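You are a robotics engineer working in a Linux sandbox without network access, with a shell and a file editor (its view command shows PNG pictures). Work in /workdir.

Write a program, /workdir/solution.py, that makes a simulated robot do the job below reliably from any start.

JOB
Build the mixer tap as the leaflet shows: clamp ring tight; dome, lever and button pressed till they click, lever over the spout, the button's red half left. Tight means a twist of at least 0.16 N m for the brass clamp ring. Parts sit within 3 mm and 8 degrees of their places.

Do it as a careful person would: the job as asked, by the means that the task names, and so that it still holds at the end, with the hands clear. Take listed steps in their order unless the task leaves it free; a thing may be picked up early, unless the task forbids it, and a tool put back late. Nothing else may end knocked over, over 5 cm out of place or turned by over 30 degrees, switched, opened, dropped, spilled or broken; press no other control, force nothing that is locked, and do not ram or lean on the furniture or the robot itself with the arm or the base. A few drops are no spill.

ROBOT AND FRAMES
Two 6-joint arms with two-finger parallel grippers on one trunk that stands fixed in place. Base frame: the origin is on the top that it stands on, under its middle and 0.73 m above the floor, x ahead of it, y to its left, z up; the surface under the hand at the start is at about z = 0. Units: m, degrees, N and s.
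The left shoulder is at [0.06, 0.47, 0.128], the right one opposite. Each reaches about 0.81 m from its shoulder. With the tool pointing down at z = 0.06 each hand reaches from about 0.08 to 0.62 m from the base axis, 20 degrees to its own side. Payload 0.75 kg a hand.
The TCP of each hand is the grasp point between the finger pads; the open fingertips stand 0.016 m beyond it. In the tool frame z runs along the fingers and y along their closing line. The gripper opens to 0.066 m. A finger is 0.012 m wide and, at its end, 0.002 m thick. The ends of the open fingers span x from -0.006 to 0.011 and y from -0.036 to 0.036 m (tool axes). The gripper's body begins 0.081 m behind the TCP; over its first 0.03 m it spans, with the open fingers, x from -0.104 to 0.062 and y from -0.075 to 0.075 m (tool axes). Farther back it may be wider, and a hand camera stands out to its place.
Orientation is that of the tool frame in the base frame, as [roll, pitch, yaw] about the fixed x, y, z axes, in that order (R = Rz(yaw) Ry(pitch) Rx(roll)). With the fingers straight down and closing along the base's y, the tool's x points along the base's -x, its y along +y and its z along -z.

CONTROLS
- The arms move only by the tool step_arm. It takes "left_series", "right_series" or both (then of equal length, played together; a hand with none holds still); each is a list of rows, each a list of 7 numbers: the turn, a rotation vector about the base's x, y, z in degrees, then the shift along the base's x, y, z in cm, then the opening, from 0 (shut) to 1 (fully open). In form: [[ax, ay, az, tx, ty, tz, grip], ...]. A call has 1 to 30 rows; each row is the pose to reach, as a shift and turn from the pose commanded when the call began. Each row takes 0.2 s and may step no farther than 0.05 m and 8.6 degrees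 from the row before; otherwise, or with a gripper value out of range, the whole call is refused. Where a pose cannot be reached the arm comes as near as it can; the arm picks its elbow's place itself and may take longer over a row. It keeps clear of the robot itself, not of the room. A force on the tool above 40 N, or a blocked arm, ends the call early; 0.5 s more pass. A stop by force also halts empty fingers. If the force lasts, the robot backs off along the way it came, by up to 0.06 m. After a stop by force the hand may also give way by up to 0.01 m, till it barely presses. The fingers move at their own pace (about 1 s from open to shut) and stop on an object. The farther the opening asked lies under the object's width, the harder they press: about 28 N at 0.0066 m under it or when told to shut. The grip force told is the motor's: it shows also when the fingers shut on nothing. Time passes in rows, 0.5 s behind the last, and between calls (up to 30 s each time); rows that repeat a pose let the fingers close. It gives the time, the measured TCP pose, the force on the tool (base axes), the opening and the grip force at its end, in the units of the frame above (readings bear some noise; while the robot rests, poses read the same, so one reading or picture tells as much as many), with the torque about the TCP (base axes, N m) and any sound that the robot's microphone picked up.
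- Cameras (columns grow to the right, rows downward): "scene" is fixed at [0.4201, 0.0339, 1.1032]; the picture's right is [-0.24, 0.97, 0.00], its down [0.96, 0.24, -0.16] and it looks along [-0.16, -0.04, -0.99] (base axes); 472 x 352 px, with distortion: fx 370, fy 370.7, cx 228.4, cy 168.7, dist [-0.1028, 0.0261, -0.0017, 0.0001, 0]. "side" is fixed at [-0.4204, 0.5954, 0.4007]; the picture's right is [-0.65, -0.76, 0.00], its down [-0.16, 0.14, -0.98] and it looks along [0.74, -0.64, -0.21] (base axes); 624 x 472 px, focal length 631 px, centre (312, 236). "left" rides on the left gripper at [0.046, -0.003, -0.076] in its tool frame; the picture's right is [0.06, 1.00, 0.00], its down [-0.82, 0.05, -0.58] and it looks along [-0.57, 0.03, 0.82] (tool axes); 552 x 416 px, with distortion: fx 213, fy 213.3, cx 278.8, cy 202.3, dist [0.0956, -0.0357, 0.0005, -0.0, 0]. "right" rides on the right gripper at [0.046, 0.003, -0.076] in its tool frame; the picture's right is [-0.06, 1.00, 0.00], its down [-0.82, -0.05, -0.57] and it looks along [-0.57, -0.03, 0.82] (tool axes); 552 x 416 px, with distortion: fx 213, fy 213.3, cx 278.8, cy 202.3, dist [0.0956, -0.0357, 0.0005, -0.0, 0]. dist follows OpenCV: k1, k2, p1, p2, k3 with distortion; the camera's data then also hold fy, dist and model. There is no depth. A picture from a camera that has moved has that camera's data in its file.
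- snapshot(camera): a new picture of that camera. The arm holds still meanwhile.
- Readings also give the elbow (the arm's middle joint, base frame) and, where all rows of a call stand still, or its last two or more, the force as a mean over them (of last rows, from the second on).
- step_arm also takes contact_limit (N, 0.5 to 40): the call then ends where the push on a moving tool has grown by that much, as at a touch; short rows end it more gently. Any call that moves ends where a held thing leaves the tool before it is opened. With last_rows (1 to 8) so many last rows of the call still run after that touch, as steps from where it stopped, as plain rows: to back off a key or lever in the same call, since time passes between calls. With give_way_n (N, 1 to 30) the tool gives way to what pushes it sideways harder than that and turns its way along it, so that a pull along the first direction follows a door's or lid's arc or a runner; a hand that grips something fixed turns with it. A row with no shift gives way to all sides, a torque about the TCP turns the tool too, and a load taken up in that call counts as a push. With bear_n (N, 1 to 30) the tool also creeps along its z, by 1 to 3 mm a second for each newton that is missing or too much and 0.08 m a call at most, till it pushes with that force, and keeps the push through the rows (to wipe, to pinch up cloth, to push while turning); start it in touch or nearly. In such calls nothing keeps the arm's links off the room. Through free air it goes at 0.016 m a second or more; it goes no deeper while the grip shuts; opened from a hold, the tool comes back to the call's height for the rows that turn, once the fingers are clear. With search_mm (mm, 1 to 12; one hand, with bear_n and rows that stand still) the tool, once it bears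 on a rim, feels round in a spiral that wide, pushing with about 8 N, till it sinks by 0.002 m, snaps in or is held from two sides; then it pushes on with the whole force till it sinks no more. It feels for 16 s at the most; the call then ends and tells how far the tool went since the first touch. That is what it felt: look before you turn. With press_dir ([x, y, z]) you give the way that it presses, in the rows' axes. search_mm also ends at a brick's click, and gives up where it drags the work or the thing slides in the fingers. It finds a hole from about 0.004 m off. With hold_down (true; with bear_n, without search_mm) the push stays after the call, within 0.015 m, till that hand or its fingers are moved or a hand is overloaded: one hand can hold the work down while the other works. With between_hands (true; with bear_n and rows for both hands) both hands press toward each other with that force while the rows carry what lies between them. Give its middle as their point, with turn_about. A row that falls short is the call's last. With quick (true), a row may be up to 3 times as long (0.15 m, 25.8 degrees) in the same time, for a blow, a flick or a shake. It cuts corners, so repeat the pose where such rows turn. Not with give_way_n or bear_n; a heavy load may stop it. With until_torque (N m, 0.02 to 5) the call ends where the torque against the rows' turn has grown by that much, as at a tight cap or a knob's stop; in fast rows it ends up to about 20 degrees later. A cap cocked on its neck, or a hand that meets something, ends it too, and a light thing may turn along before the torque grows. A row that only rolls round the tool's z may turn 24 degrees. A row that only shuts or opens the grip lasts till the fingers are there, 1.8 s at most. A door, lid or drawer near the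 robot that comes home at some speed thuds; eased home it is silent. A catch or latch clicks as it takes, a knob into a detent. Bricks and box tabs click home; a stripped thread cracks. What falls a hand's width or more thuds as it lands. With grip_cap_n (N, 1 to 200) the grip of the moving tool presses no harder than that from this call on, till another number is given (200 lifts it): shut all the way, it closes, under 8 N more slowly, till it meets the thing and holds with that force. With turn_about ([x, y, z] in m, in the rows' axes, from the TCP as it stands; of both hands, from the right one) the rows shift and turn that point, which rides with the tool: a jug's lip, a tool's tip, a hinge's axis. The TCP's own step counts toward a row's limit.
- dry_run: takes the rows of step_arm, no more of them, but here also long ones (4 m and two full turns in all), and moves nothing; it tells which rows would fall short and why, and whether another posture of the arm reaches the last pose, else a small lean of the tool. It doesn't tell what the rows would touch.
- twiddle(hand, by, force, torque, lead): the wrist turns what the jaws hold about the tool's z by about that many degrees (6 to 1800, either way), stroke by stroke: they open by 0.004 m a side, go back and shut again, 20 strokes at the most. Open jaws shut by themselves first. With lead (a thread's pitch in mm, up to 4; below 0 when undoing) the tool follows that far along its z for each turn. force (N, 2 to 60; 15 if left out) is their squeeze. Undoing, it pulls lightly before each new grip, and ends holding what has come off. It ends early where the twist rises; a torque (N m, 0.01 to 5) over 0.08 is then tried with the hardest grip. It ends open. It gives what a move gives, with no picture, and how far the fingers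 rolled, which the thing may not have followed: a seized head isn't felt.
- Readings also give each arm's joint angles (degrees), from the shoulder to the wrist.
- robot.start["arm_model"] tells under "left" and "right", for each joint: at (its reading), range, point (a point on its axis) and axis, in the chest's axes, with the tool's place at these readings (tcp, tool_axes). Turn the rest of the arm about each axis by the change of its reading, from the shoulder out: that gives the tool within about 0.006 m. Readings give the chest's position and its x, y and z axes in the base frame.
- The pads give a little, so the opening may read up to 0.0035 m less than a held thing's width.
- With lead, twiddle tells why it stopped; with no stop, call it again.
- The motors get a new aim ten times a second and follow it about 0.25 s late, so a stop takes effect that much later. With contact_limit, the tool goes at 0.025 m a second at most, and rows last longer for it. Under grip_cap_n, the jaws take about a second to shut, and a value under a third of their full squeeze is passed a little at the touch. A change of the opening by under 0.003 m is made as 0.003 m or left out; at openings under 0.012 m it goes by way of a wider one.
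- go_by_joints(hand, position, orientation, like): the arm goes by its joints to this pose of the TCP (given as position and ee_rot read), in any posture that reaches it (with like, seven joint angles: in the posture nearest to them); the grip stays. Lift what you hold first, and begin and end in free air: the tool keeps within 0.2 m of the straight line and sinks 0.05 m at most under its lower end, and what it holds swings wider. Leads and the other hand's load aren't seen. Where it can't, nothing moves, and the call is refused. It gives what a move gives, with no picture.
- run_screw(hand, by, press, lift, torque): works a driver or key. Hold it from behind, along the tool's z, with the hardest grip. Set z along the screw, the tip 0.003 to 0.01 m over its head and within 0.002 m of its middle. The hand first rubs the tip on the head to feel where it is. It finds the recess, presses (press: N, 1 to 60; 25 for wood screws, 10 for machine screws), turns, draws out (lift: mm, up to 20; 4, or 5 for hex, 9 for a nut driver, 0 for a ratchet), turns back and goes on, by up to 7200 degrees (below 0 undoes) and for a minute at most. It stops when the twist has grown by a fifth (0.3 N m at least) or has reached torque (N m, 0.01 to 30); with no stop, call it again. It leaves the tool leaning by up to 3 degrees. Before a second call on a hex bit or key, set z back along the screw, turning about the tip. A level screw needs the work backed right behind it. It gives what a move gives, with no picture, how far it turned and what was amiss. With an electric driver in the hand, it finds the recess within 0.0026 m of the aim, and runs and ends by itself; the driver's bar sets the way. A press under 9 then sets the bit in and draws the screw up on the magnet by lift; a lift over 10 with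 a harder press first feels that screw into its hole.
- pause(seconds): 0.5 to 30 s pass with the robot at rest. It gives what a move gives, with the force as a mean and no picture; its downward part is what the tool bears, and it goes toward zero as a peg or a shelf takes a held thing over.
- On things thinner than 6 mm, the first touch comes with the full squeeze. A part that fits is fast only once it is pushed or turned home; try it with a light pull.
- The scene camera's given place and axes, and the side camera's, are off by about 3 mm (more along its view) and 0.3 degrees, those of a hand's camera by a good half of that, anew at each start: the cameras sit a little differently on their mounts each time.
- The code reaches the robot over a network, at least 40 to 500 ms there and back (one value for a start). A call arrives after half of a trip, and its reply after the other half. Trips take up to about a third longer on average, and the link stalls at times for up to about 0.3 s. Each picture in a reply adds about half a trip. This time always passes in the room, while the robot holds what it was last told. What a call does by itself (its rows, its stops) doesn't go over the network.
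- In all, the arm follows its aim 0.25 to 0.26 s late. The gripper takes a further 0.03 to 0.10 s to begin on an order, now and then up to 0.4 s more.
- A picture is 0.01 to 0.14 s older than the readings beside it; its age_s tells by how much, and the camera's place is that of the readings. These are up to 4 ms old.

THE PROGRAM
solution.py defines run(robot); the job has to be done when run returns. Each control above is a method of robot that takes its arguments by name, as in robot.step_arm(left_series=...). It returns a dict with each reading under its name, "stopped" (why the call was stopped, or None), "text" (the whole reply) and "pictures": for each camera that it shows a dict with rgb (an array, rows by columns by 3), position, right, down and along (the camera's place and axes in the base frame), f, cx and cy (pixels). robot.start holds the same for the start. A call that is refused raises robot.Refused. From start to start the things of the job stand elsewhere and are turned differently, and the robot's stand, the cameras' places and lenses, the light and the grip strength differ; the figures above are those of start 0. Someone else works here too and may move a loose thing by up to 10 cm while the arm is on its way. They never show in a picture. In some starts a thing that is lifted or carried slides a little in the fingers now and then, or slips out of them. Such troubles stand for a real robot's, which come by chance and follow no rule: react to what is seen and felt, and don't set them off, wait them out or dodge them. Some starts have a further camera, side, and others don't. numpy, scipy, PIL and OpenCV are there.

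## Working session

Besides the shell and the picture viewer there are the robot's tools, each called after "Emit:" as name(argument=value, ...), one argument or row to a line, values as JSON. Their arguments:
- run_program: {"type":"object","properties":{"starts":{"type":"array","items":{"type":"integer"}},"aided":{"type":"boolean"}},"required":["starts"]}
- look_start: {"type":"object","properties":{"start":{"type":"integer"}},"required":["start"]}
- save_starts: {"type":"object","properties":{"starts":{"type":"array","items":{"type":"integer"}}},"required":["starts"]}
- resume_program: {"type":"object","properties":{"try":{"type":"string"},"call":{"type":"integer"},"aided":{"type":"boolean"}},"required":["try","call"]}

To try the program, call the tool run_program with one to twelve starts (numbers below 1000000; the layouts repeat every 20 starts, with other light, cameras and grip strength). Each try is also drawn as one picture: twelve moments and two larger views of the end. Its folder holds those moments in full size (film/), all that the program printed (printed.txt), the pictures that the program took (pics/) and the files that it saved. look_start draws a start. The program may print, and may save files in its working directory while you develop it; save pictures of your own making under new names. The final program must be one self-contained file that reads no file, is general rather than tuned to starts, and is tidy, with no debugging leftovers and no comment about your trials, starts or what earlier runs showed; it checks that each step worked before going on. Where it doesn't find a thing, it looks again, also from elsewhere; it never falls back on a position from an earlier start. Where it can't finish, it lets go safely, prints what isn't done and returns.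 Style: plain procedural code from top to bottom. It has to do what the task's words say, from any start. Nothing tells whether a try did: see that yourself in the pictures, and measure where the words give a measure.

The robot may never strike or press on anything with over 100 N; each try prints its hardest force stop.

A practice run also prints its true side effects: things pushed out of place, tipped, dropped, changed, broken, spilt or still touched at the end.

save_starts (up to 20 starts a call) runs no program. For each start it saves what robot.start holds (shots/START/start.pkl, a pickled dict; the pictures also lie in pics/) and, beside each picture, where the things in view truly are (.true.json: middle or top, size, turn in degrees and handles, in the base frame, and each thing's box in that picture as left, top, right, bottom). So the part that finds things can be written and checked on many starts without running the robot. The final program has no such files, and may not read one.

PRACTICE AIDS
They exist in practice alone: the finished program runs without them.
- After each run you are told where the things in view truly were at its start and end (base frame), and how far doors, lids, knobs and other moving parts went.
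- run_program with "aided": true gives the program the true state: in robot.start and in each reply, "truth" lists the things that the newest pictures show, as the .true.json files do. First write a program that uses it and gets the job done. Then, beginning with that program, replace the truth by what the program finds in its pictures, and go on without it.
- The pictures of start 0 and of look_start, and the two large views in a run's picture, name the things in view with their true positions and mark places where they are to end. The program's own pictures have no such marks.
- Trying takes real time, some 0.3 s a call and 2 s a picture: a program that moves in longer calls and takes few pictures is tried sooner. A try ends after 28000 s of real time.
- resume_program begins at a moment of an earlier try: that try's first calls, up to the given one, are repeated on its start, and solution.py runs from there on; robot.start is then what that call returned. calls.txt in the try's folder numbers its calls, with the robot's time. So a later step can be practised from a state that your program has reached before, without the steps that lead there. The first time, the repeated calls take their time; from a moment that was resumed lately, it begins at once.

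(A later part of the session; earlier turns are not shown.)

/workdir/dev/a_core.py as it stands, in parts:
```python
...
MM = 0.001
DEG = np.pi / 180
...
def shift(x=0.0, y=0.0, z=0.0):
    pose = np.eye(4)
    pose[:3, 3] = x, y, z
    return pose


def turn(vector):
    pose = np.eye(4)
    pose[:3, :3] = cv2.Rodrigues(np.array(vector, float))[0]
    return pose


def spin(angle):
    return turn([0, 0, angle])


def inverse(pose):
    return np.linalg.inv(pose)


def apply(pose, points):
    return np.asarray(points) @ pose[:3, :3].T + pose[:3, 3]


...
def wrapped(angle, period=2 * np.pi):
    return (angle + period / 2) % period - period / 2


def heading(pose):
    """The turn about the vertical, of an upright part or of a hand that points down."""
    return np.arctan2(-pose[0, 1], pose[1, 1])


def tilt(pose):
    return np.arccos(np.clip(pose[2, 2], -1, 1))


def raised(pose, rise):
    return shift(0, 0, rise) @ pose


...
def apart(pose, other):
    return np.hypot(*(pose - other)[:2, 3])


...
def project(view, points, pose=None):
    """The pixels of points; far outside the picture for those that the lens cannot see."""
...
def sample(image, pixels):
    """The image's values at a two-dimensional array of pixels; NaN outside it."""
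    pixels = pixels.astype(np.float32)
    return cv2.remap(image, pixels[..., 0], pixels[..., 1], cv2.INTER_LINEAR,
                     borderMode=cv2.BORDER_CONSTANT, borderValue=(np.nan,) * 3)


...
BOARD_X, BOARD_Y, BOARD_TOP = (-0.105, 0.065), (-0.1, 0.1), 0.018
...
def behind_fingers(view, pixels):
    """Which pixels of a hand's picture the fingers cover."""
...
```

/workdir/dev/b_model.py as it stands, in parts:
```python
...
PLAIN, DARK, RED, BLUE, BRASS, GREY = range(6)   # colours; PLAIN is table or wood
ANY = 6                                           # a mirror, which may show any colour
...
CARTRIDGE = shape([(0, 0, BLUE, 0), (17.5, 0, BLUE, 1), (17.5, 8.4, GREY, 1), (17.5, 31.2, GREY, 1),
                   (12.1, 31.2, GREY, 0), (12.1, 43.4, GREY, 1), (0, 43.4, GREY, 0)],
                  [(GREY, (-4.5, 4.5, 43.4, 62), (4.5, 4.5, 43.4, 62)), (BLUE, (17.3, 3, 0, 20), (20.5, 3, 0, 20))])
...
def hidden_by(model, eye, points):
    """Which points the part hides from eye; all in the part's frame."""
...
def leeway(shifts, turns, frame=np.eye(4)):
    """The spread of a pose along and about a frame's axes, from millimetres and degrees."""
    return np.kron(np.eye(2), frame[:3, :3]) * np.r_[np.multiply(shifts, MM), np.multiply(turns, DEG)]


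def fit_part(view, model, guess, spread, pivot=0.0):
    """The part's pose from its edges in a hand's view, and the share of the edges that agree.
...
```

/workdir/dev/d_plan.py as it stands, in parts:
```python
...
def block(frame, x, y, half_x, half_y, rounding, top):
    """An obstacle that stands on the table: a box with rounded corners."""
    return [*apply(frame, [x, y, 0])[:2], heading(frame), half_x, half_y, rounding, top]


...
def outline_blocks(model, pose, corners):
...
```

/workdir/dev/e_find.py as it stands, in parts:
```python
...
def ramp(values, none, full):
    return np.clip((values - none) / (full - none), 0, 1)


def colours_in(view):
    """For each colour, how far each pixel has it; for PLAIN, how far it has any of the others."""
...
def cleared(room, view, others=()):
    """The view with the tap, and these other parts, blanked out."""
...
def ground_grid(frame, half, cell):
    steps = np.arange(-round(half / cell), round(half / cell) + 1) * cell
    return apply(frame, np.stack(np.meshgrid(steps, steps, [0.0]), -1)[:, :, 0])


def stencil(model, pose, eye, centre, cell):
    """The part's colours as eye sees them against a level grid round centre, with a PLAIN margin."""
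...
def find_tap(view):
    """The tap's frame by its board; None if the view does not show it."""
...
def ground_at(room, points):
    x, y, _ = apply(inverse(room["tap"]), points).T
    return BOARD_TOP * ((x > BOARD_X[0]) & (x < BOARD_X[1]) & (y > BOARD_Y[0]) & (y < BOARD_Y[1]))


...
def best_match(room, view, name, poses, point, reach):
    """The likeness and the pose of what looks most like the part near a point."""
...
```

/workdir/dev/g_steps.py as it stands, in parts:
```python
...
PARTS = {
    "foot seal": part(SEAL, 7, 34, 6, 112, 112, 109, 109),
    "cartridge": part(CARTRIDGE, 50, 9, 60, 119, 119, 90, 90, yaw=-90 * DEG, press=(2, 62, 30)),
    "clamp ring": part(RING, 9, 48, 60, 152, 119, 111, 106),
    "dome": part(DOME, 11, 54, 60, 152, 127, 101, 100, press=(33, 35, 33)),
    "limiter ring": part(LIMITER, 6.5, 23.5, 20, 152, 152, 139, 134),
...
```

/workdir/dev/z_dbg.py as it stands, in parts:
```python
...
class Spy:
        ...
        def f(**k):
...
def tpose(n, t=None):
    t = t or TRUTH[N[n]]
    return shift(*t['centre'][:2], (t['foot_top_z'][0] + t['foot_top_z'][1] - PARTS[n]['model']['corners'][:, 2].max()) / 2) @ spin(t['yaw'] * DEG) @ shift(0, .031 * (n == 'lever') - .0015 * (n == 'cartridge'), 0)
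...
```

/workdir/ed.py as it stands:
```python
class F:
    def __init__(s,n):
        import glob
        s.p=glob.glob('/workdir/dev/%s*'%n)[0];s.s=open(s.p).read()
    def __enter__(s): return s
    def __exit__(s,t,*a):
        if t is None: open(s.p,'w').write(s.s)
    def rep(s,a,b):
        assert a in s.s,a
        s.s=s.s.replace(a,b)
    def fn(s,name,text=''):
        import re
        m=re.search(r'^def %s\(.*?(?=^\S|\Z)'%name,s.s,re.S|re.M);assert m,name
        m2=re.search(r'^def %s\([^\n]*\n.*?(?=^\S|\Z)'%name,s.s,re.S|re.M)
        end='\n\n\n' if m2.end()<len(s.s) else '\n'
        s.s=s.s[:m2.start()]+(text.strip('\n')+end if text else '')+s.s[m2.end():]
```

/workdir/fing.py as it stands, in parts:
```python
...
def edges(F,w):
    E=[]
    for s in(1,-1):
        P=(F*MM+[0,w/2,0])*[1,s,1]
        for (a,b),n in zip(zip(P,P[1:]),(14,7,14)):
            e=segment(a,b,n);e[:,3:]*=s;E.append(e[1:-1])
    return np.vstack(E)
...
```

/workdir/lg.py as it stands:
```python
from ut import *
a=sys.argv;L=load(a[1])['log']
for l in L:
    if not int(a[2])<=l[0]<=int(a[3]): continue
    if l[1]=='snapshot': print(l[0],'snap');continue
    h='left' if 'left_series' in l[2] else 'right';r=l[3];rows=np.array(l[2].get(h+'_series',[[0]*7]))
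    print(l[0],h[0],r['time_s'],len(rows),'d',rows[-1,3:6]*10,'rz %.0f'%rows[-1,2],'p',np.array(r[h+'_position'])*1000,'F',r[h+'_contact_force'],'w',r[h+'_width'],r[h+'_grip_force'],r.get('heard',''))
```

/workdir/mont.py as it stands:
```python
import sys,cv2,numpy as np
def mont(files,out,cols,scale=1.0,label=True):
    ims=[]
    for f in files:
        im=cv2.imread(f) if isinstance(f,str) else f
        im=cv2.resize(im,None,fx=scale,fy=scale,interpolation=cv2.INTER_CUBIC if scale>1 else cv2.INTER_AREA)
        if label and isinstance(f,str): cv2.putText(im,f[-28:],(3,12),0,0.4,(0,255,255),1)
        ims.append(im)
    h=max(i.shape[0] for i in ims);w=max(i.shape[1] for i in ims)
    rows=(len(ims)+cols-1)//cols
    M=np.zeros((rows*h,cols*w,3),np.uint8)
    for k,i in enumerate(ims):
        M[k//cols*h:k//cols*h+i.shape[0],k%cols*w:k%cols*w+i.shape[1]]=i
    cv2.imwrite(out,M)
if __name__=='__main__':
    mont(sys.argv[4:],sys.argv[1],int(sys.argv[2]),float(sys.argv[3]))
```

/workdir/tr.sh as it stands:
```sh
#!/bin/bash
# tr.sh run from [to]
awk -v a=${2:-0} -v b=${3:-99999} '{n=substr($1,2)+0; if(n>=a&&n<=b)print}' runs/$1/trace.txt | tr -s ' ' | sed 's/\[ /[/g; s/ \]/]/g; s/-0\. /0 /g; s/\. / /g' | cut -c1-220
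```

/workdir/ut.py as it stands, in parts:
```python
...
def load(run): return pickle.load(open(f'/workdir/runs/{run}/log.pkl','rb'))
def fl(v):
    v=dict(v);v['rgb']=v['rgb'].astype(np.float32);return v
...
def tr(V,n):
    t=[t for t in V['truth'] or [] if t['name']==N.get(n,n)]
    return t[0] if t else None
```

```bash
cd /workdir && for r in 013_start0 013_start2 014_start8 014_start12 014_start1; do echo $r; ./tr.sh $r | awk '/locate/{n=$3} /pressed/{print n,$0} /seated/{k++; if(k%2)print n,$0}'; done; ./tr.sh 014_start12 | awk '/locate button/{p=1} /locate waste/{p=0} p'
```

```text
013_start0
foot [89] pressed 0.0967 
foot [91] seated 0.4173 [0.2 -0.3 -0.8 -0.2 0 0.] ERR [-0.8 -1.3 4.2] yaw 0 | true [1 1 95.] tilt 24
clamp [298] seated 0.7391 [0.2 0.3 1.5 -0.3 -0.2 -0.] ERR [0.2 0.4 1.5] yaw 0 | true [0 0 106.] tilt 0
dome [357] pressed 0.1019 snap
limiter [387] seated 0.3448 [-0.3 0.6 -0.5 -0.6 -0.3 -0.] ERR [-0.3 -0.4 -0.5] yaw 0 | true [0 1 134.] tilt 0
lever [441] pressed 0.137 snap
button [501] pressed 0.1618 popsnap
button [503] seated 0.7525 [0.2 0.2 1.2 -0.5 0.1 -0.6] ERR [0.2 -0.7 0.2] yaw 0 | true [0 1 161.] tilt 0
013_start2
foot [87] pressed 0.0958 
foot [89] seated 0.4769 [-0.2 0.1 4.1 0 0 -0.] ERR [-0.3 -1.9 12.1] yaw 0 | true [0 2 92.] tilt 35
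014_start8
foot [87] seated 0.7857 [-0.3 0.2 3.7 -0.3 -0.1 -0.] ERR [-0.3 0.2 2.7] yaw 0 | true [0 0 110.] tilt 0
cartridge [141] seated 0.6707 [-0.1 -0.2 2.2 -0.5 0.6 -1.5] ERR [-0.3 0.1 1.7] yaw -1 | true [0.5 0 90.5] tilt 1
clamp [220] seated 0.7107 [0.1 0.2 2 0.2 0.3 -0.] ERR [0.1 0.2 2.] yaw 0 | true [0 0 106.] tilt 0
dome [278] pressed 0.1008 1
dome [280] seated 0.5987 [0.2 -0.5 -0.9 -0.3 -0.3 0.] ERR [0.2 -0.4 -0.9] yaw 0 | true [0 0 100.] tilt 0
limiter [314] seated 0.6068 [0.4 0.8 3.6 -0.2 0.1 -0.] ERR [-0.6 1.8 3.6] yaw 0 | true [1 -1 134.] tilt 1
lever [364] pressed 0.135 1
lever [366] seated 0.5924 [0.4 -0.5 0.8 0.3 0.1 -3.9] ERR [0.5 -0.9 0.8] yaw -1 | true [0 0.4 135.] tilt 0
button [410] pressed 0.16 1
button [412] seated 0.828 [-0.7 -0.2 1.7 0.1 -0.4 1.] ERR [-0.7 -0.3 2.7] yaw -0 | true [0 0 159.] tilt 0
waste [450] seated 0.7467 [0.2 -0.4 0 0.1 0.1 0.] ERR [0.3 -0.5 -0.] yaw 0 | true [50 0 18.] tilt 0
014_start12
foot [182] seated 0.446 [-0.3 1.3 -1.5 -0.5 0.1 0.] ERR [-0.3 2.3 14.] yaw 0 | true [0 -1 93.5] tilt 31
cartridge [231] seated 0.7174 [0.1 0.1 1.5 -0.5 -0.4 0.5] ERR [0.3 -0.6 1.] yaw 0 | true [-0.5 1 90.5] tilt 1
clamp [315] seated 0.7333 [-0.4 -0.5 1.9 0.3 0.1 0.] ERR [-0.4 -0.6 1.9] yaw 0 | true [0 0 106.] tilt 0
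dome [377] pressed 0.0974 1
dome [379] seated 0.5577 [-0.3 -0.8 0 -0.2 0.6 -0.] ERR [-0.1 -0.8 0.] yaw 0 | true [0 0 100.] tilt 0
limiter [419] seated 0.5385 [0.5 -0.8 2.5 0.5 0.1 0.] ERR [0.5 -0.9 2.5] yaw 0 | true [0 0 134.] tilt 1
lever [480] pressed 0.1379 1
lever [482] seated 0.5 [0.9 0 1.1 0.9 0.7 -3.2] ERR [1.1 0.4 1.1] yaw -0 | true [0 -0.6 135.] tilt 0
button [536] pressed 0.1612 1
button [538] seated 0.6972 [0 -0.4 -1 0 0.2 -3.4] ERR [0.1 -0.4 -0.] yaw 7 | true [0 0 159.] tilt 0
waste [579] seated 0.5618 [-0.3 0 -1.2 0.2 -0.6 -0.] ERR [-0.8 -0.2 -1.2] yaw 0 | true [50 0 18.] tilt 0
014_start1
foot [64] seated 0.5612 [-0.2 0.5 1.1 -0.4 -0.5 0.] ERR [-0.3 -0.4 0.6] yaw 0 | true [0 1 109.5] tilt 2
cartridge [113] seated 0.649 [-0.1 0.1 2.5 -0.6 -1.6 1.6] ERR [0.5 0.4 1.5] yaw 4 | true [-1.5 0.1 91.] tilt 3
clamp [209] seated 0.6795 [0 0.4 2.3 0.1 0.3 -0.] ERR [0 0.4 2.3] yaw 0 | true [0 0 106.] tilt 0
dome [283] pressed 0.1042 1
dome [285] seated 0.5366 [0.1 0 1.3 0.3 -0.2 0.] ERR [0 0 1.3] yaw 0 | true [0 0 100.] tilt 0
limiter [330] seated 0.6348 [-0.4 1.2 1.4 -0.4 -0.1 -0.] ERR [-0.4 0.2 1.4] yaw 0 | true [0 1 134.] tilt 1
[484] locate button [0.316, -0.23, 0.007] 8.0 0
[484] plan right 4.5769 lean 10.0 yaws 98.0 -0.0
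[486] sight 0.708 ERR [0.1 0.6 0.] yaw -1 | true [81 -230 0.] tilt 0
[488] sight 0.6726 ERR [-0.1 0.6 0.1] yaw -0 | true [81 -230 0.] tilt 0
[500] held 0.7736 [0.2 0 -1.7 -0.1 0 -0.4] ERR [-0.1 0.6 -1.8] yaw -1 | true [80 -230 44.] tilt 0
[503] held 0.7619 [-0.1 -0.2 -1.9 0.2 0.4 0.1] ERR [1.7 -1.3 -1.8] yaw 1 | true [-3 2 188.] tilt 0
[507] held 0.7619 [-0.1 -0.2 -1.9 0.2 0.4 -0.3] ERR [2.1 -0.6 -1.7] yaw 0 | true [-2 0 169.5] tilt 2
[522] held 0.7429 [-0.1 -0.2 -1.9 0.1 0.4 -0.3] ERR [1.7 -1.4 -1.6] yaw 0 | true [-1 2 164.5] tilt 2
[522] dip 0.1629 6.1
[525] plan right 0.2559 lean 10.0 yaws 75.0 75.0
[535] >> step_arm heard: snap
[536] pressed 0.1612 1
[538] seated 0.6972 [0 -0.4 -1 0 0.2 -3.4] ERR [0.1 -0.4 -0.] yaw 7 | true [0 0 159.] tilt 0
[538] seated 0.6972 [-0.1 -0.8 0 0 0 -3.7] ERR [-0.1 -0.8 1.] yaw 6 | true [0 0 159.] tilt 0
```

```bash
cd /workdir && python3 - <<'EOF'
from ed import F
with F('a_') as f:
    f.rep('6 * MM, 6 * MM, 1.0 * DEG]','10 * MM, 10 * MM, 1.5 * DEG]')
with F('b_') as f:
    f.rep('''    edges = edges[~(beyond & behind_fingers(view, project(view, points)))]
    return edges[:, :3], edges[:, 3:]''','''    hidden = beyond & behind_fingers(view, project(view, points))
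    for other, place in view.get("in the way", []):
        hidden |= hidden_by(other, apply(inverse(place), view["pose"][:3, 3]), apply(inverse(place), points))
    return edges[~hidden, :3], edges[~hidden, 3:]''')
with F('d_') as f:
    f.fn('obstacles','''
def robot_blocks(arms):
    """The table, the camera mast with its foot, and the arms' bases."""
    base = np.eye(4)
    return [block(base, 0, 0, 9, 9, 0, 0), block(base, 0, 0, 0, 0, 0.052, 0.06), block(base, 0, 0, 0, 0, 0.045, 0.11),
            block(base, -0.08, 0, 0.075, 0, 0.028, 1)] + [block(base, *arm["points"][0][:2], 0, 0, 0.1, 0.2) for arm in arms]


def tap_blocks(tap):
    """The board, the spout, the body and the rod's tube."""
    return [block(tap, -0.02, 0, 0.085, 0.1, 0, BOARD_TOP), block(tap, -0.07, 0, 0.052, 0.016, 0, 0.085),
            block(tap, 0, 0, 0, 0, 0.0275, 0.1), block(tap, 0.05, 0, 0, 0, 0.007, 0.06)]


def obstacles(room, without=None):
    blocks = list(room["fixtures"])
    for name, pose in room["places"].items():
        if name != without:
            blocks += outline_blocks(PARTS[name]["model"], pose)
    return np.array(blocks)
''')
    f.rep('''def outline_blocks(model, pose, corners):
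    if tilt(pose) > 15 * DEG:
''','''def outline_blocks(model, pose):
    if tilt(pose) > 15 * DEG:
        corners = apply(pose, model["corners"])
''')
with F('e_') as f:
    f.rep('''BRASS: np.maximum(ramp(green, 0.08, 0.16), 0.8 * ramp(view["rgb"][..., :2].min(2), 230, 245)),''','''BRASS: np.maximum(ramp(green, 0.08, 0.16), glare),''')
    f.rep('''        colours = {RED''','''        glare = ramp(light, 0.35, 0.5) * ramp(ndimage.maximum_filter(green, 41 if "tool" in view else 7), 0.09, 0.14)
        colours = {RED''')
    f.rep('''        if "tool" in view:
            free''','''        colours["seen"] = np.ones_like(light)
        if "tool" in view:
            free''')
    f.fn('likeness','''
def likeness(view, model, pose, reach=0.0, margin=True):
    """How well the picture shows the part's colours (1 at best), with bare ground round it if margin,
    at each place of a grid round the pose; and those places."""
    eye, middle = view["pose"][:3, 3], apply(pose, model["middle"])
    cell = min(np.linalg.norm(eye - middle) / view["focal"][0], 1.5 * MM)
    image = stencil(model, pose, eye, middle, cell)
    steps = round(reach / cell)
    pixels = project(view, ground_grid(shift(*middle), (steps + len(image) // 2) * cell, cell))

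    def overlap(colour, area):
        shown = np.nan_to_num(sample(colours_in(view)[colour], pixels))
        return cv2.matchTemplate(shown, np.float32(area), cv2.TM_CCORR).ravel()

    body = (image != PLAIN) & (image != ANY)
    scores = sum(overlap(colour, image == colour) for colour in np.unique(image[body]))
    scores = scores / np.maximum(overlap("seen", body), 0.6 * body.sum() + 1)
    if margin:
        scores -= overlap(PLAIN, image == PLAIN) / (image == PLAIN).sum()
    return scores, ground_grid(shift(*pose[:3, 3]), steps * cell, cell).reshape(-1, 3)
''')
    f.fn('rest_poses','''
def rest_poses(name, angles):
    """The part on the ground at these tilts and in every direction, its middle over the origin."""
    model, poses = PARTS[name]["model"], []
    for angle in angles:
        for yaw in ALL_ROUND if name in ("lever", "button") or 0 < angle < np.pi else [0.0]:
            pose = spin(yaw) @ turn([0, angle, 0]) @ shift(*-model["middle"])
            poses.append(raised(pose, ROD_IN_STAND * (name == "waste rod" and angle == 0) - lowest(name, pose)))
    return poses


def lowest(name, pose):
    return apply(pose, PARTS[name]["model"]["corners"])[:, 2].min()


def highest(name, pose):
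    return apply(pose, PARTS[name]["model"]["corners"])[:, 2].max()


def middle_of(name, pose):
    return apply(pose, PARTS[name]["model"]["middle"])
''')
    f.fn('sightings','''
def sightings(room, view, name, angles):
    """What may be the part, at one of these tilts, anywhere in the view: the likeliest first."""
    found, poses, eye = [], rest_poses(name, angles), view["pose"][:3, 3]
    for x in np.arange(*TABLE_X, 0.08):
        for y in np.arange(*TABLE_Y, 0.08):
            pixels = project(view, ground_grid(shift(x, y), 0.06, 0.003))
            shown, table = (np.nan_to_num(sample(colours_in(view)[key], pixels)).mean() for key in (PLAIN, "table"))
            if shown > 0.002 and np.hypot(x - eye[0], y - eye[1]) < 1.3 * eye[2] \\
                    and (table > 0.1 or ground_at(room, [x, y, 0])):
                found.append(best_match(room, view, name, poses, np.array([x, y, 0]), 0.041))
    return sorted((one for one in found if one[0] > 0.25), key=lambda one: -one[0])


def find_stands(room, view):
    """The small wooden stands beside the board, as low obstacles."""
    spots = ground_grid(shift(0.25, 0, 0.005), 0.5, 0.002)
    pixels = project(view, spots)
    wood, table = (np.nan_to_num(sample(colours_in(view)[key], pixels)) for key in ("wood", "table"))
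    labels, count = ndimage.label(ndimage.binary_closing(wood > 0.5, iterations=2))
    stands = []
    for label in range(1, count + 1):
        area = ndimage.binary_fill_holes(labels == label) if 120 < (labels == label).sum() < 900 else None
        if area is not None and wood[area].mean() > 0.6 \\
                and table[ndimage.binary_dilation(area, iterations=7) & ~area].mean() > 0.35:
            (x, y), (long, wide), angle = cv2.minAreaRect(spots[area][:, :2].astype(np.float32))
            stands.append([x, y, angle * DEG, long / 2, wide / 2, 0, 0.012])
    return stands


def red_side(view, pose):
    """The button's pose, turned so that its red half lies where the view shows it."""
    angles = np.arange(0, 360, 6) * DEG
    points = np.array([np.c_[radius * np.cos(angles), radius * np.sin(angles), 0 * angles + 14] for radius in (3, 4, 5, 6)])
    pixels = project(view, apply(pose, points * MM))
    redness = np.nan_to_num(sample(colours_in(view)[RED] - colours_in(view)[BLUE], pixels)).sum(0)
    return pose @ spin(np.arctan2(-redness @ np.sin(angles), -redness @ np.cos(angles)))


def lug_signs(view, pose, yaws):
    """For each of these turns of the cartridge, how clearly the view shows its blue lug (or not)."""
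    lug = np.array([[x, y, z] for x in (-2, 0, 2) for y, z in ((19, 20), (20.5, 19), (20.5, 16), (20.5, 13))]) * MM
    signs = []
    for yaw in yaws:
        turned = pose @ spin(yaw - heading(pose))
        shown = ~hidden_by(CARTRIDGE, apply(inverse(turned), view["pose"][:3, 3]), lug)
        blue = np.nan_to_num(sample(colours_in(view)[BLUE], project(view, apply(turned, lug[None]))))[0]
        signs.append(((blue - 0.3) * shown).mean())
    return np.array(signs)
''')
with F('b_') as f:
    f.rep('hole=hole,','hole=hole,\n                middle=np.array([0, 0, faces[..., 2].max() / 2]),')
EOF
cat > t3.py <<'EOF'
from ut import *
from multiprocessing import Pool
cv2.setNumThreads(1)
def one(d):
    o=d[-2:];Vs=load(d[5:])['views']
    v=fl(Vs[0]['view']);tap=Vs[2]['arm']['tap'];t=find_tap(v);v['pose']=tap@inverse(t)@v['pose'];room=dict(tap=tap,places={},done=[]);v=cleared(room,v)
    o+=' '.join(str(np.rint(np.r_[s[:2]-tap[:2,3],s[3:5]]*1000).astype(int)) for s in find_stands(room,v))
    n='button';T=tpose(n,[tr(X,n) for X in Vs if tr(X,n)][0]);S=sightings(room,v,n,[0])
    o+=' but %.2f %.2f'%(([s for s,p in S if apart(p,T)<.015]+[0])[0],([s for s,p in S if apart(p,T)>.03]+[0])[0])
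    for V in Vs:
        n=V['tag']
        if n not in('button','cartridge') or not tr(V,n): continue
        v=cleared(room,fl(V['view']));T=tpose(n,tr(V,n))
        s,p=best_match(room,v,n,rest_poses(n,[0]),T[:3,3],.025)
        p,sh=fit_part(v,PARTS[n]['model'],p,leeway((2,2,.3),(.1,.1,.1)))
        if n=='button': o+=' | B %.2f %.2f %.0f'%(s,sh,wrapped(heading(red_side(v,p))-heading(T))/DEG)
        else:
            Y=np.arange(0,360,4)*DEG;g=lug_signs(v,p,Y);o+=' | %.2f %.0f'%(g.max(),wrapped(Y[g.argmax()]-heading(T))/DEG)
    return o
for o in Pool(2).map(one,sorted(glob.glob('runs/01[56]_*'))): print(o)
EOF
OMP_NUM_THREADS=1 python3 t3.py | tr -s ' '
```

```text
40[ 81 -202 22 14] [ 0 -192 22 13] but 0.47 0.00 | 0.23 -151 | 0.19 145 | 0.68 -11 | B 0.69 0.69 0
41[ 82 -200 22 17] [ -2 -190 22 13] but 0.33 0.00 | 0.70 -1 | 0.26 -77 | 0.70 3 | B 0.65 0.62 0
42[ 83 -201 23 18] [ -3 -192 22 14] but 0.40 0.00 | 0.20 131 | 0.55 3 | 0.00 -29 | B 0.63 0.71 0
43[ 81 -202 18 22] [ -4 -192 22 13] but 0.31 0.00 | 0.70 -6 | 0.14 -130 | 0.70 2 | B 0.64 0.70 1
44[ -1 -189 23 14] but 0.00 0.00 | 0.27 161 | 0.54 17 | 0.30 -115 | B 0.65 0.61 -1
45[ -1 -189 23 14] [-199 124 23 25] but 0.38 0.00 | 0.40 18 | 0.00 46 | 0.69 2 | B 0.65 0.76 0
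46[ 81 -198 24 16] [ -3 -187 23 14] but 0.40 0.00 | 0.70 1 | 0.70 -3 | 0.00 -7 | B 0.61 0.68 1
47[ 3 -191 21 12] but 0.59 0.00 | 0.70 0 | 0.67 -4 | 0.19 20 | B 0.65 0.62 2
48[ -5 -190 22 14] but 0.00 0.00 | 0.31 128 | 0.18 -132 | 0.67 8 | B 0.53 0.70 1
49[ 83 -198 18 24] [ -1 -189 23 14] but 0.45 0.00 | 0.25 94 | 0.70 2 | 0.18 -178 | B 0.63 0.71 1
50[ 83 -198 24 18] [ -1 -189 23 14] but 0.52 0.00 | 0.19 137 | 0.24 -143 | 0.63 9 | B 0.63 0.70 2
51[ 83 -199 23 18] [ -2 -188 22 13] but 0.00 0.00 | 0.17 155 | 0.14 -121 | 0.62 15 | B 0.56 0.68 1
52[ 82 -198 24 15] [ 0 -189 13 23] but 0.00 0.00 | 0.12 -151 | 0.62 -11 | 0.08 117 | B 0.44 0.65 -2
53[ 81 -200 22 18] [ -3 -189 23 14] but 0.32 0.00 | 0.70 2 | 0.70 -2 | 0.17 102 | B 0.71 0.82 -1
54[ 83 -198 20 24] [ -2 -188 24 15] but 0.53 0.00 | 0.69 -3 | 0.00 -19 | 0.70 1 | B 0.67 0.70 -0
55[ 82 -199 23 17] [ -2 -189 23 13] but 0.39 0.00 | 0.03 166 | 0.66 2 | B 0.63 0.75 -0
56[ 81 -201 23 16] [ -2 -192 23 14] but 0.55 0.00 | 0.07 140 | 0.33 8 | 0.00 -136 | B 0.69 0.75 -0
57[ 84 -200 24 19] [ -1 -189 23 14] but 0.43 0.00 | 0.70 -6 | 0.70 2 | 0.13 -114 | B 0.61 0.65 1
58[ -4 -192 22 15] but 0.34 0.00 | 0.69 9 | 0.30 141 | 0.69 1 | B 0.67 0.68 0
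59[ 81 -199 23 16] [ -2 -190 22 13] but 0.44 0.00 | 0.70 3 | 0.70 -1 | 0.16 127 | B 0.63 0.72 -1
```

```bash
cd /workdir && cat > t3.py <<'EOF'
from ut import *
np.set_printoptions(precision=2)
for d in sorted(glob.glob('runs/01[3-6]_*')):
    Vs=load(d[5:])['views']
    v=fl(Vs[0]['view']);tap=Vs[2]['arm']['tap'];t=find_tap(v);v['pose']=tap@inverse(t)@v['pose'];room=dict(tap=tap,places={},done=[]);view=cleared(room,v)
    spots = ground_grid(shift(0.25, 0, 0.005), 0.5, 0.002)
    pixels = project(view, spots)
    wood, table,br = (np.nan_to_num(sample(colours_in(view)[key], pixels)) for key in ("wood", "table",BRASS))
    labels, count = ndimage.label(ndimage.binary_closing(wood > 0.5, iterations=2));o=d[-2:]
    for label in range(1, count + 1):
        area = ndimage.binary_fill_holes(labels == label) if 60 < (labels == label).sum() < 1200 else None
        if area is not None:
            tb=table[ndimage.binary_dilation(area, iterations=7) & ~area].mean()
            if tb>.1:o+=' | %s n%d w%.2f t%.2f b%.2f'%(np.rint((spots[area].mean(0)-tap[:3,3])[:2]*100).astype(int),area.sum(),wood[area].mean(),tb,br[area].mean())
    print(o)
EOF
python3 t3.py | tr -s ' ' | sed -n '1,4p;13,18p;27p'
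```

```text
t0 | [ 8 -20] n267 w0.90 t0.41 b0.00 | [ 0 -19] n273 w0.90 t0.43 b0.01
t2 | [ 8 -20] n400 w0.94 t0.49 b0.00 | [ 0 -19] n325 w0.92 t0.57 b0.09
t1 | [ 8 -20] n324 w0.93 t0.40 b0.00 | [ 0 -19] n311 w0.92 t0.49 b0.03
12 | [ 8 -20] n329 w0.92 t0.32 b0.00 | [ 0 -19] n287 w0.91 t0.36 b0.00 | [-2 23] n522 w0.30 t0.66 b0.56
44 | [ 8 -20] n387 w0.92 t0.33 b0.00 | [ 0 -19] n306 w0.92 t0.39 b0.00 | [-14 22] n100 w0.66 t0.41 b0.23
45 | [ 8 -20] n362 w0.92 t0.33 b0.00 | [ 0 -19] n310 w0.91 t0.40 b0.00 | [-20 12] n121 w0.66 t0.40 b0.22
46 | [ 8 -20] n362 w0.94 t0.43 b0.00 | [ 0 -19] n315 w0.90 t0.50 b0.06 | [14 -5] n100 w0.69 t0.41 b0.19
47 | [ 8 -20] n217 w0.89 t0.34 b0.00 | [ 0 -19] n250 w0.88 t0.45 b0.00
48 | [ 8 -20] n369 w0.92 t0.31 b0.00 | [ -1 -19] n301 w0.91 t0.40 b0.02 | [ 6 18] n108 w0.68 t0.38 b0.20
49 | [ 8 -20] n396 w0.94 t0.55 b0.00 | [ 0 -19] n326 w0.95 t0.61 b0.01
58 | [ 8 -20] n377 w0.93 t0.33 b0.00 | [ 0 -19] n310 w0.91 t0.46 b0.18 | [-4 20] n92 w0.68 t0.39 b0.20
```

```bash
cd /workdir && ./tr.sh 014_start15 | awk '/locate cart/{p=1} /locate clamp/{p=0} p' | tail -9 | cut -c1-150; a=$(./tr.sh 014_start15 | awk '/locate cart/{p=1} /locate clamp/{p=0} p&&/dip/{print substr($1,2)+0}' | tail -1); python3 lg.py 014_start15 $((a-17)) $a | cut -c1-100;  a=$(./tr.sh 014_start8 | awk '/locate cart/{p=1} /locate clamp/{p=0} p&&/dip/{print substr($1,2)+0}' | tail -1); python3 lg.py 014_start8 $((a-20)) $a | cut -c1-100
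```

```text
[66] sight 0.6848 ERR [0.4 1.1 -0.] yaw -1 | true [-238.1 -20 0.] tilt 0
[74] held 0.7333 [-0.4 -0.1 -1.5 0.6 0 -0.] ERR [0.3 0.6 -1.3] yaw 0 | true [-238.1 -22 44.] tilt 0
[77] held 0.6134 [-0.2 -1.1 -2.3 -0.7 0.3 -0.] ERR [-0.6 0 -0.9] yaw 0 | true [0.5 -1 138.5] tilt 0
[80] held 0.62 [-0.1 -1 -2.1 -0.5 0 0.] ERR [0 0 -0.9] yaw -0 | true [0.5 -1 128.5] tilt 1
[100] held 0.4977 [1.9 -1.9 2.3 -1.9 -2.1 -0.] ERR [1.5 3.2 1.3] yaw -0 | true [-0.5 2 98.] tilt 6
[100] dip 0.0992 -2.0
[103] sunk 0.1003
[106] seated 0.7319 [0 -0.1 6.9 -1.6 2.6 1.] ERR [-0.1 0.8 -1.6] yaw 1 | true [1.5 0 98.5] tilt 4
[106] seated 0.4659 [1.1 1.2 0 -0.4 0.8 0.8] ERR [0 1.4 -8.5] yaw 1 | true [1.5 0 98.5] tilt 4
83 l 101.3 3 d [-0.2  0.4 -5.3] rz -0 p [284.5  98.  177.1] F [0.9, -2.1, 5.6] w 0.0078 33.4 
84 l 103.3 7 d [ -0.3   2.9 -12.5] rz -0 p [284.1  98.3 176.7] F [-0.1, -0.8, 10.0] w 0.0078 32.6 
85 l 104.5 3 d [-0.2  1.5 -4. ] rz -0 p [283.8  98.1 173.9] F [0.1, -2.3, 11.9] w 0.0078 32.8 
86 l 105.5 2 d [-0.1  0.1 -2.8] rz -0 p [283.8  97.6 172.4] F [1.8, -3.8, 12.8] w 0.0078 32.5 
87 l 106.3 1 d [-0.   0.  -1.5] rz -0 p [283.8  97.7 171.5] F [1.8, -3.8, 13.0] w 0.0078 32.9 
88 l 107.5 3 d [-0.3  1.5 -4.5] rz -0 p [284.1  98.9 169.3] F [2.0, -3.3, 14.2] w 0.0078 33.1 
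89 l 108.5 2 d [-0.1  0.1 -2.1] rz -0 p [284.8  99.4 169. ] F [1.0, -2.6, 18.2] w 0.0078 32.9 
90 l 109.7 3 d [-0.3  1.6 -3.8] rz -0 p [285.   99.8 168.7] F [1.2, -4.4, 21.7] w 0.0078 33.6 
91 l 110.9 3 d [-0.3  1.6 -3.8] rz -0 p [285.1 102.9 165. ] F [1.8, -1.2, 20.2] w 0.0078 33.3 
92 l 111.9 2 d [-0.1  0.1 -3.6] rz -0 p [285.2 103.2 162. ] F [2.1, -1.7, 19.8] w 0.0078 32.8 
93 l 112.9 2 d [-0.1  0.1 -3. ] rz -0 p [284.8 103.4 159.2] F [1.9, -2.4, 20.0] w 0.0078 33.2 
94 l 113.9 2 d [-0.1  0.1 -2.8] rz -0 p [284.8 103.1 158.1] F [0.0, -0.1, 26.0] w 0.0078 32.9 
95 l 115.1 3 d [-0.4  1.7 -4.6] rz -0 p [284.5 102.9 157.8] F [-0.2, -0.7, 25.1] w 0.0078 33.0 
96 l 116.4 3 d [-0.4  1.7 -3.8] rz -0 p [284.5 103.2 156.8] F [0.3, -2.7, 25.9] w 0.0078 32.5 
97 l 117.6 3 d [-0.5  1.8 -4.4] rz -0 p [284.3 103.3 155.2] F [-0.3, -1.9, 28.7] w 0.0078 33.6 
98 l 118.8 3 d [  2.9 -11.4  37.4] rz 0 p [284.3 103.2 155.3] F [1.9, -1.5, 4.5] w 0.0078 32.8 
99 l 120.0 3 d [ 0.7 -2.1  5.4] rz 0 p [284.4 103.2 155.3] F [0.3, 0.5, -2.0] w 0.0078 32.8 
100 snap
117 l 156.9 7 d [  0.1  -1.2 -13.1] rz 0 p [336.7  97.  175.3] F [-0.7, 1.9, 5.8] w 0.0079 33.3 
118 l 158.4 3 d [-0.5  1.2 -5. ] rz -0 p [336.6  96.8 172.8] F [-0.7, 0.5, 7.1] w 0.0079 32.9 
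119 l 159.6 2 d [-0.   0.  -2.5] rz -0 p [336.5  97.  171.3] F [-1.0, -0.5, 7.3] w 0.0079 33.1 
120 l 160.6 1 d [-0.   0.  -1.5] rz -0 p [336.4  97.2 169.9] F [0.3, -0.6, 9.5] w 0.0079 32.9 
121 l 162.0 3 d [-0.4  0.4 -5. ] rz -0 p [336.4  97.  166.4] F [1.4, -1.2, 11.9] w 0.0079 33.2 
122 l 163.2 2 d [-0.   0.1 -3.5] rz -0 p [336.3  97.4 163.5] F [1.2, -1.6, 11.6] w 0.0079 32.9 
123 l 164.4 2 d [-0.   0.  -2.9] rz -0 p [336.3  97.2 160.7] F [0.2, -1.5, 11.6] w 0.0079 33.3 
124 l 165.7 2 d [-0.   0.  -2.8] rz -0 p [336.2  97.2 158.4] F [-0.2, -0.6, 10.4] w 0.0079 33.3 
125 l 166.8 2 d [-0.   0.  -2.3] rz -0 p [336.3  97.1 155.1] F [-0.6, -1.3, 10.6] w 0.0079 33.4 
126 l 168.0 2 d [-0.   0.  -3.3] rz -0 p [336.3  97.1 153.2] F [1.9, -0.9, 10.8] w 0.0079 33.0 
127 l 169.0 1 d [-0.   0.  -1.9] rz -0 p [336.3  97.1 151. ] F [0.1, -1.9, 11.3] w 0.0079 32.6 
128 l 170.3 2 d [-0.   0.  -2.2] rz -0 p [336.3  97.2 150.6] F [-0.4, -0.4, 17.3] w 0.0079 33.2 
129 l 171.7 3 d [-0.5  0.6 -3.9] rz 0 p [336.   97.5 150.5] F [-2.1, 0.3, 19.8] w 0.0079 33.3 
130 l 173.0 2 d [-0.5  0.6 -3.6] rz 0 p [336.1  97.3 150.5] F [-3.8, 2.7, 20.3] w 0.0079 32.9 
131 l 174.2 2 d [-0.5  0.6 -3.5] rz 0 p [336.   97.3 150.4] F [-3.1, 2.3, 21.3] w 0.0079 32.7 
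132 l 175.4 2 d [-0.6  0.7 -3.6] rz 0 p [335.9  97.3 150.4] F [-2.9, 3.3, 23.9] w 0.0079 33.0 
133 l 176.6 2 d [-0.6  0.7 -3.5] rz 0 p [335.8  97.3 150.3] F [-2.1, 3.2, 26.6] w 0.0079 32.8 
134 l 177.8 2 d [-0.6  0.7 -3.6] rz 0 p [335.7  97.6 149.3] F [-1.7, 2.4, 29.5] w 0.0079 33.7 
135 l 179.2 3 d [ 5.2 -5.4 38.3] rz 0 p [335.6  97.5 149.4] F [-1.1, -0.3, 4.0] w 0.0079 32.5 
136 l 180.6 3 d [ 0.7 -0.8  4.8] rz -0 p [335.7  97.4 149.8] F [-1.5, 1.6, -3.4] w 0.0079 32.6 
137 snap
```

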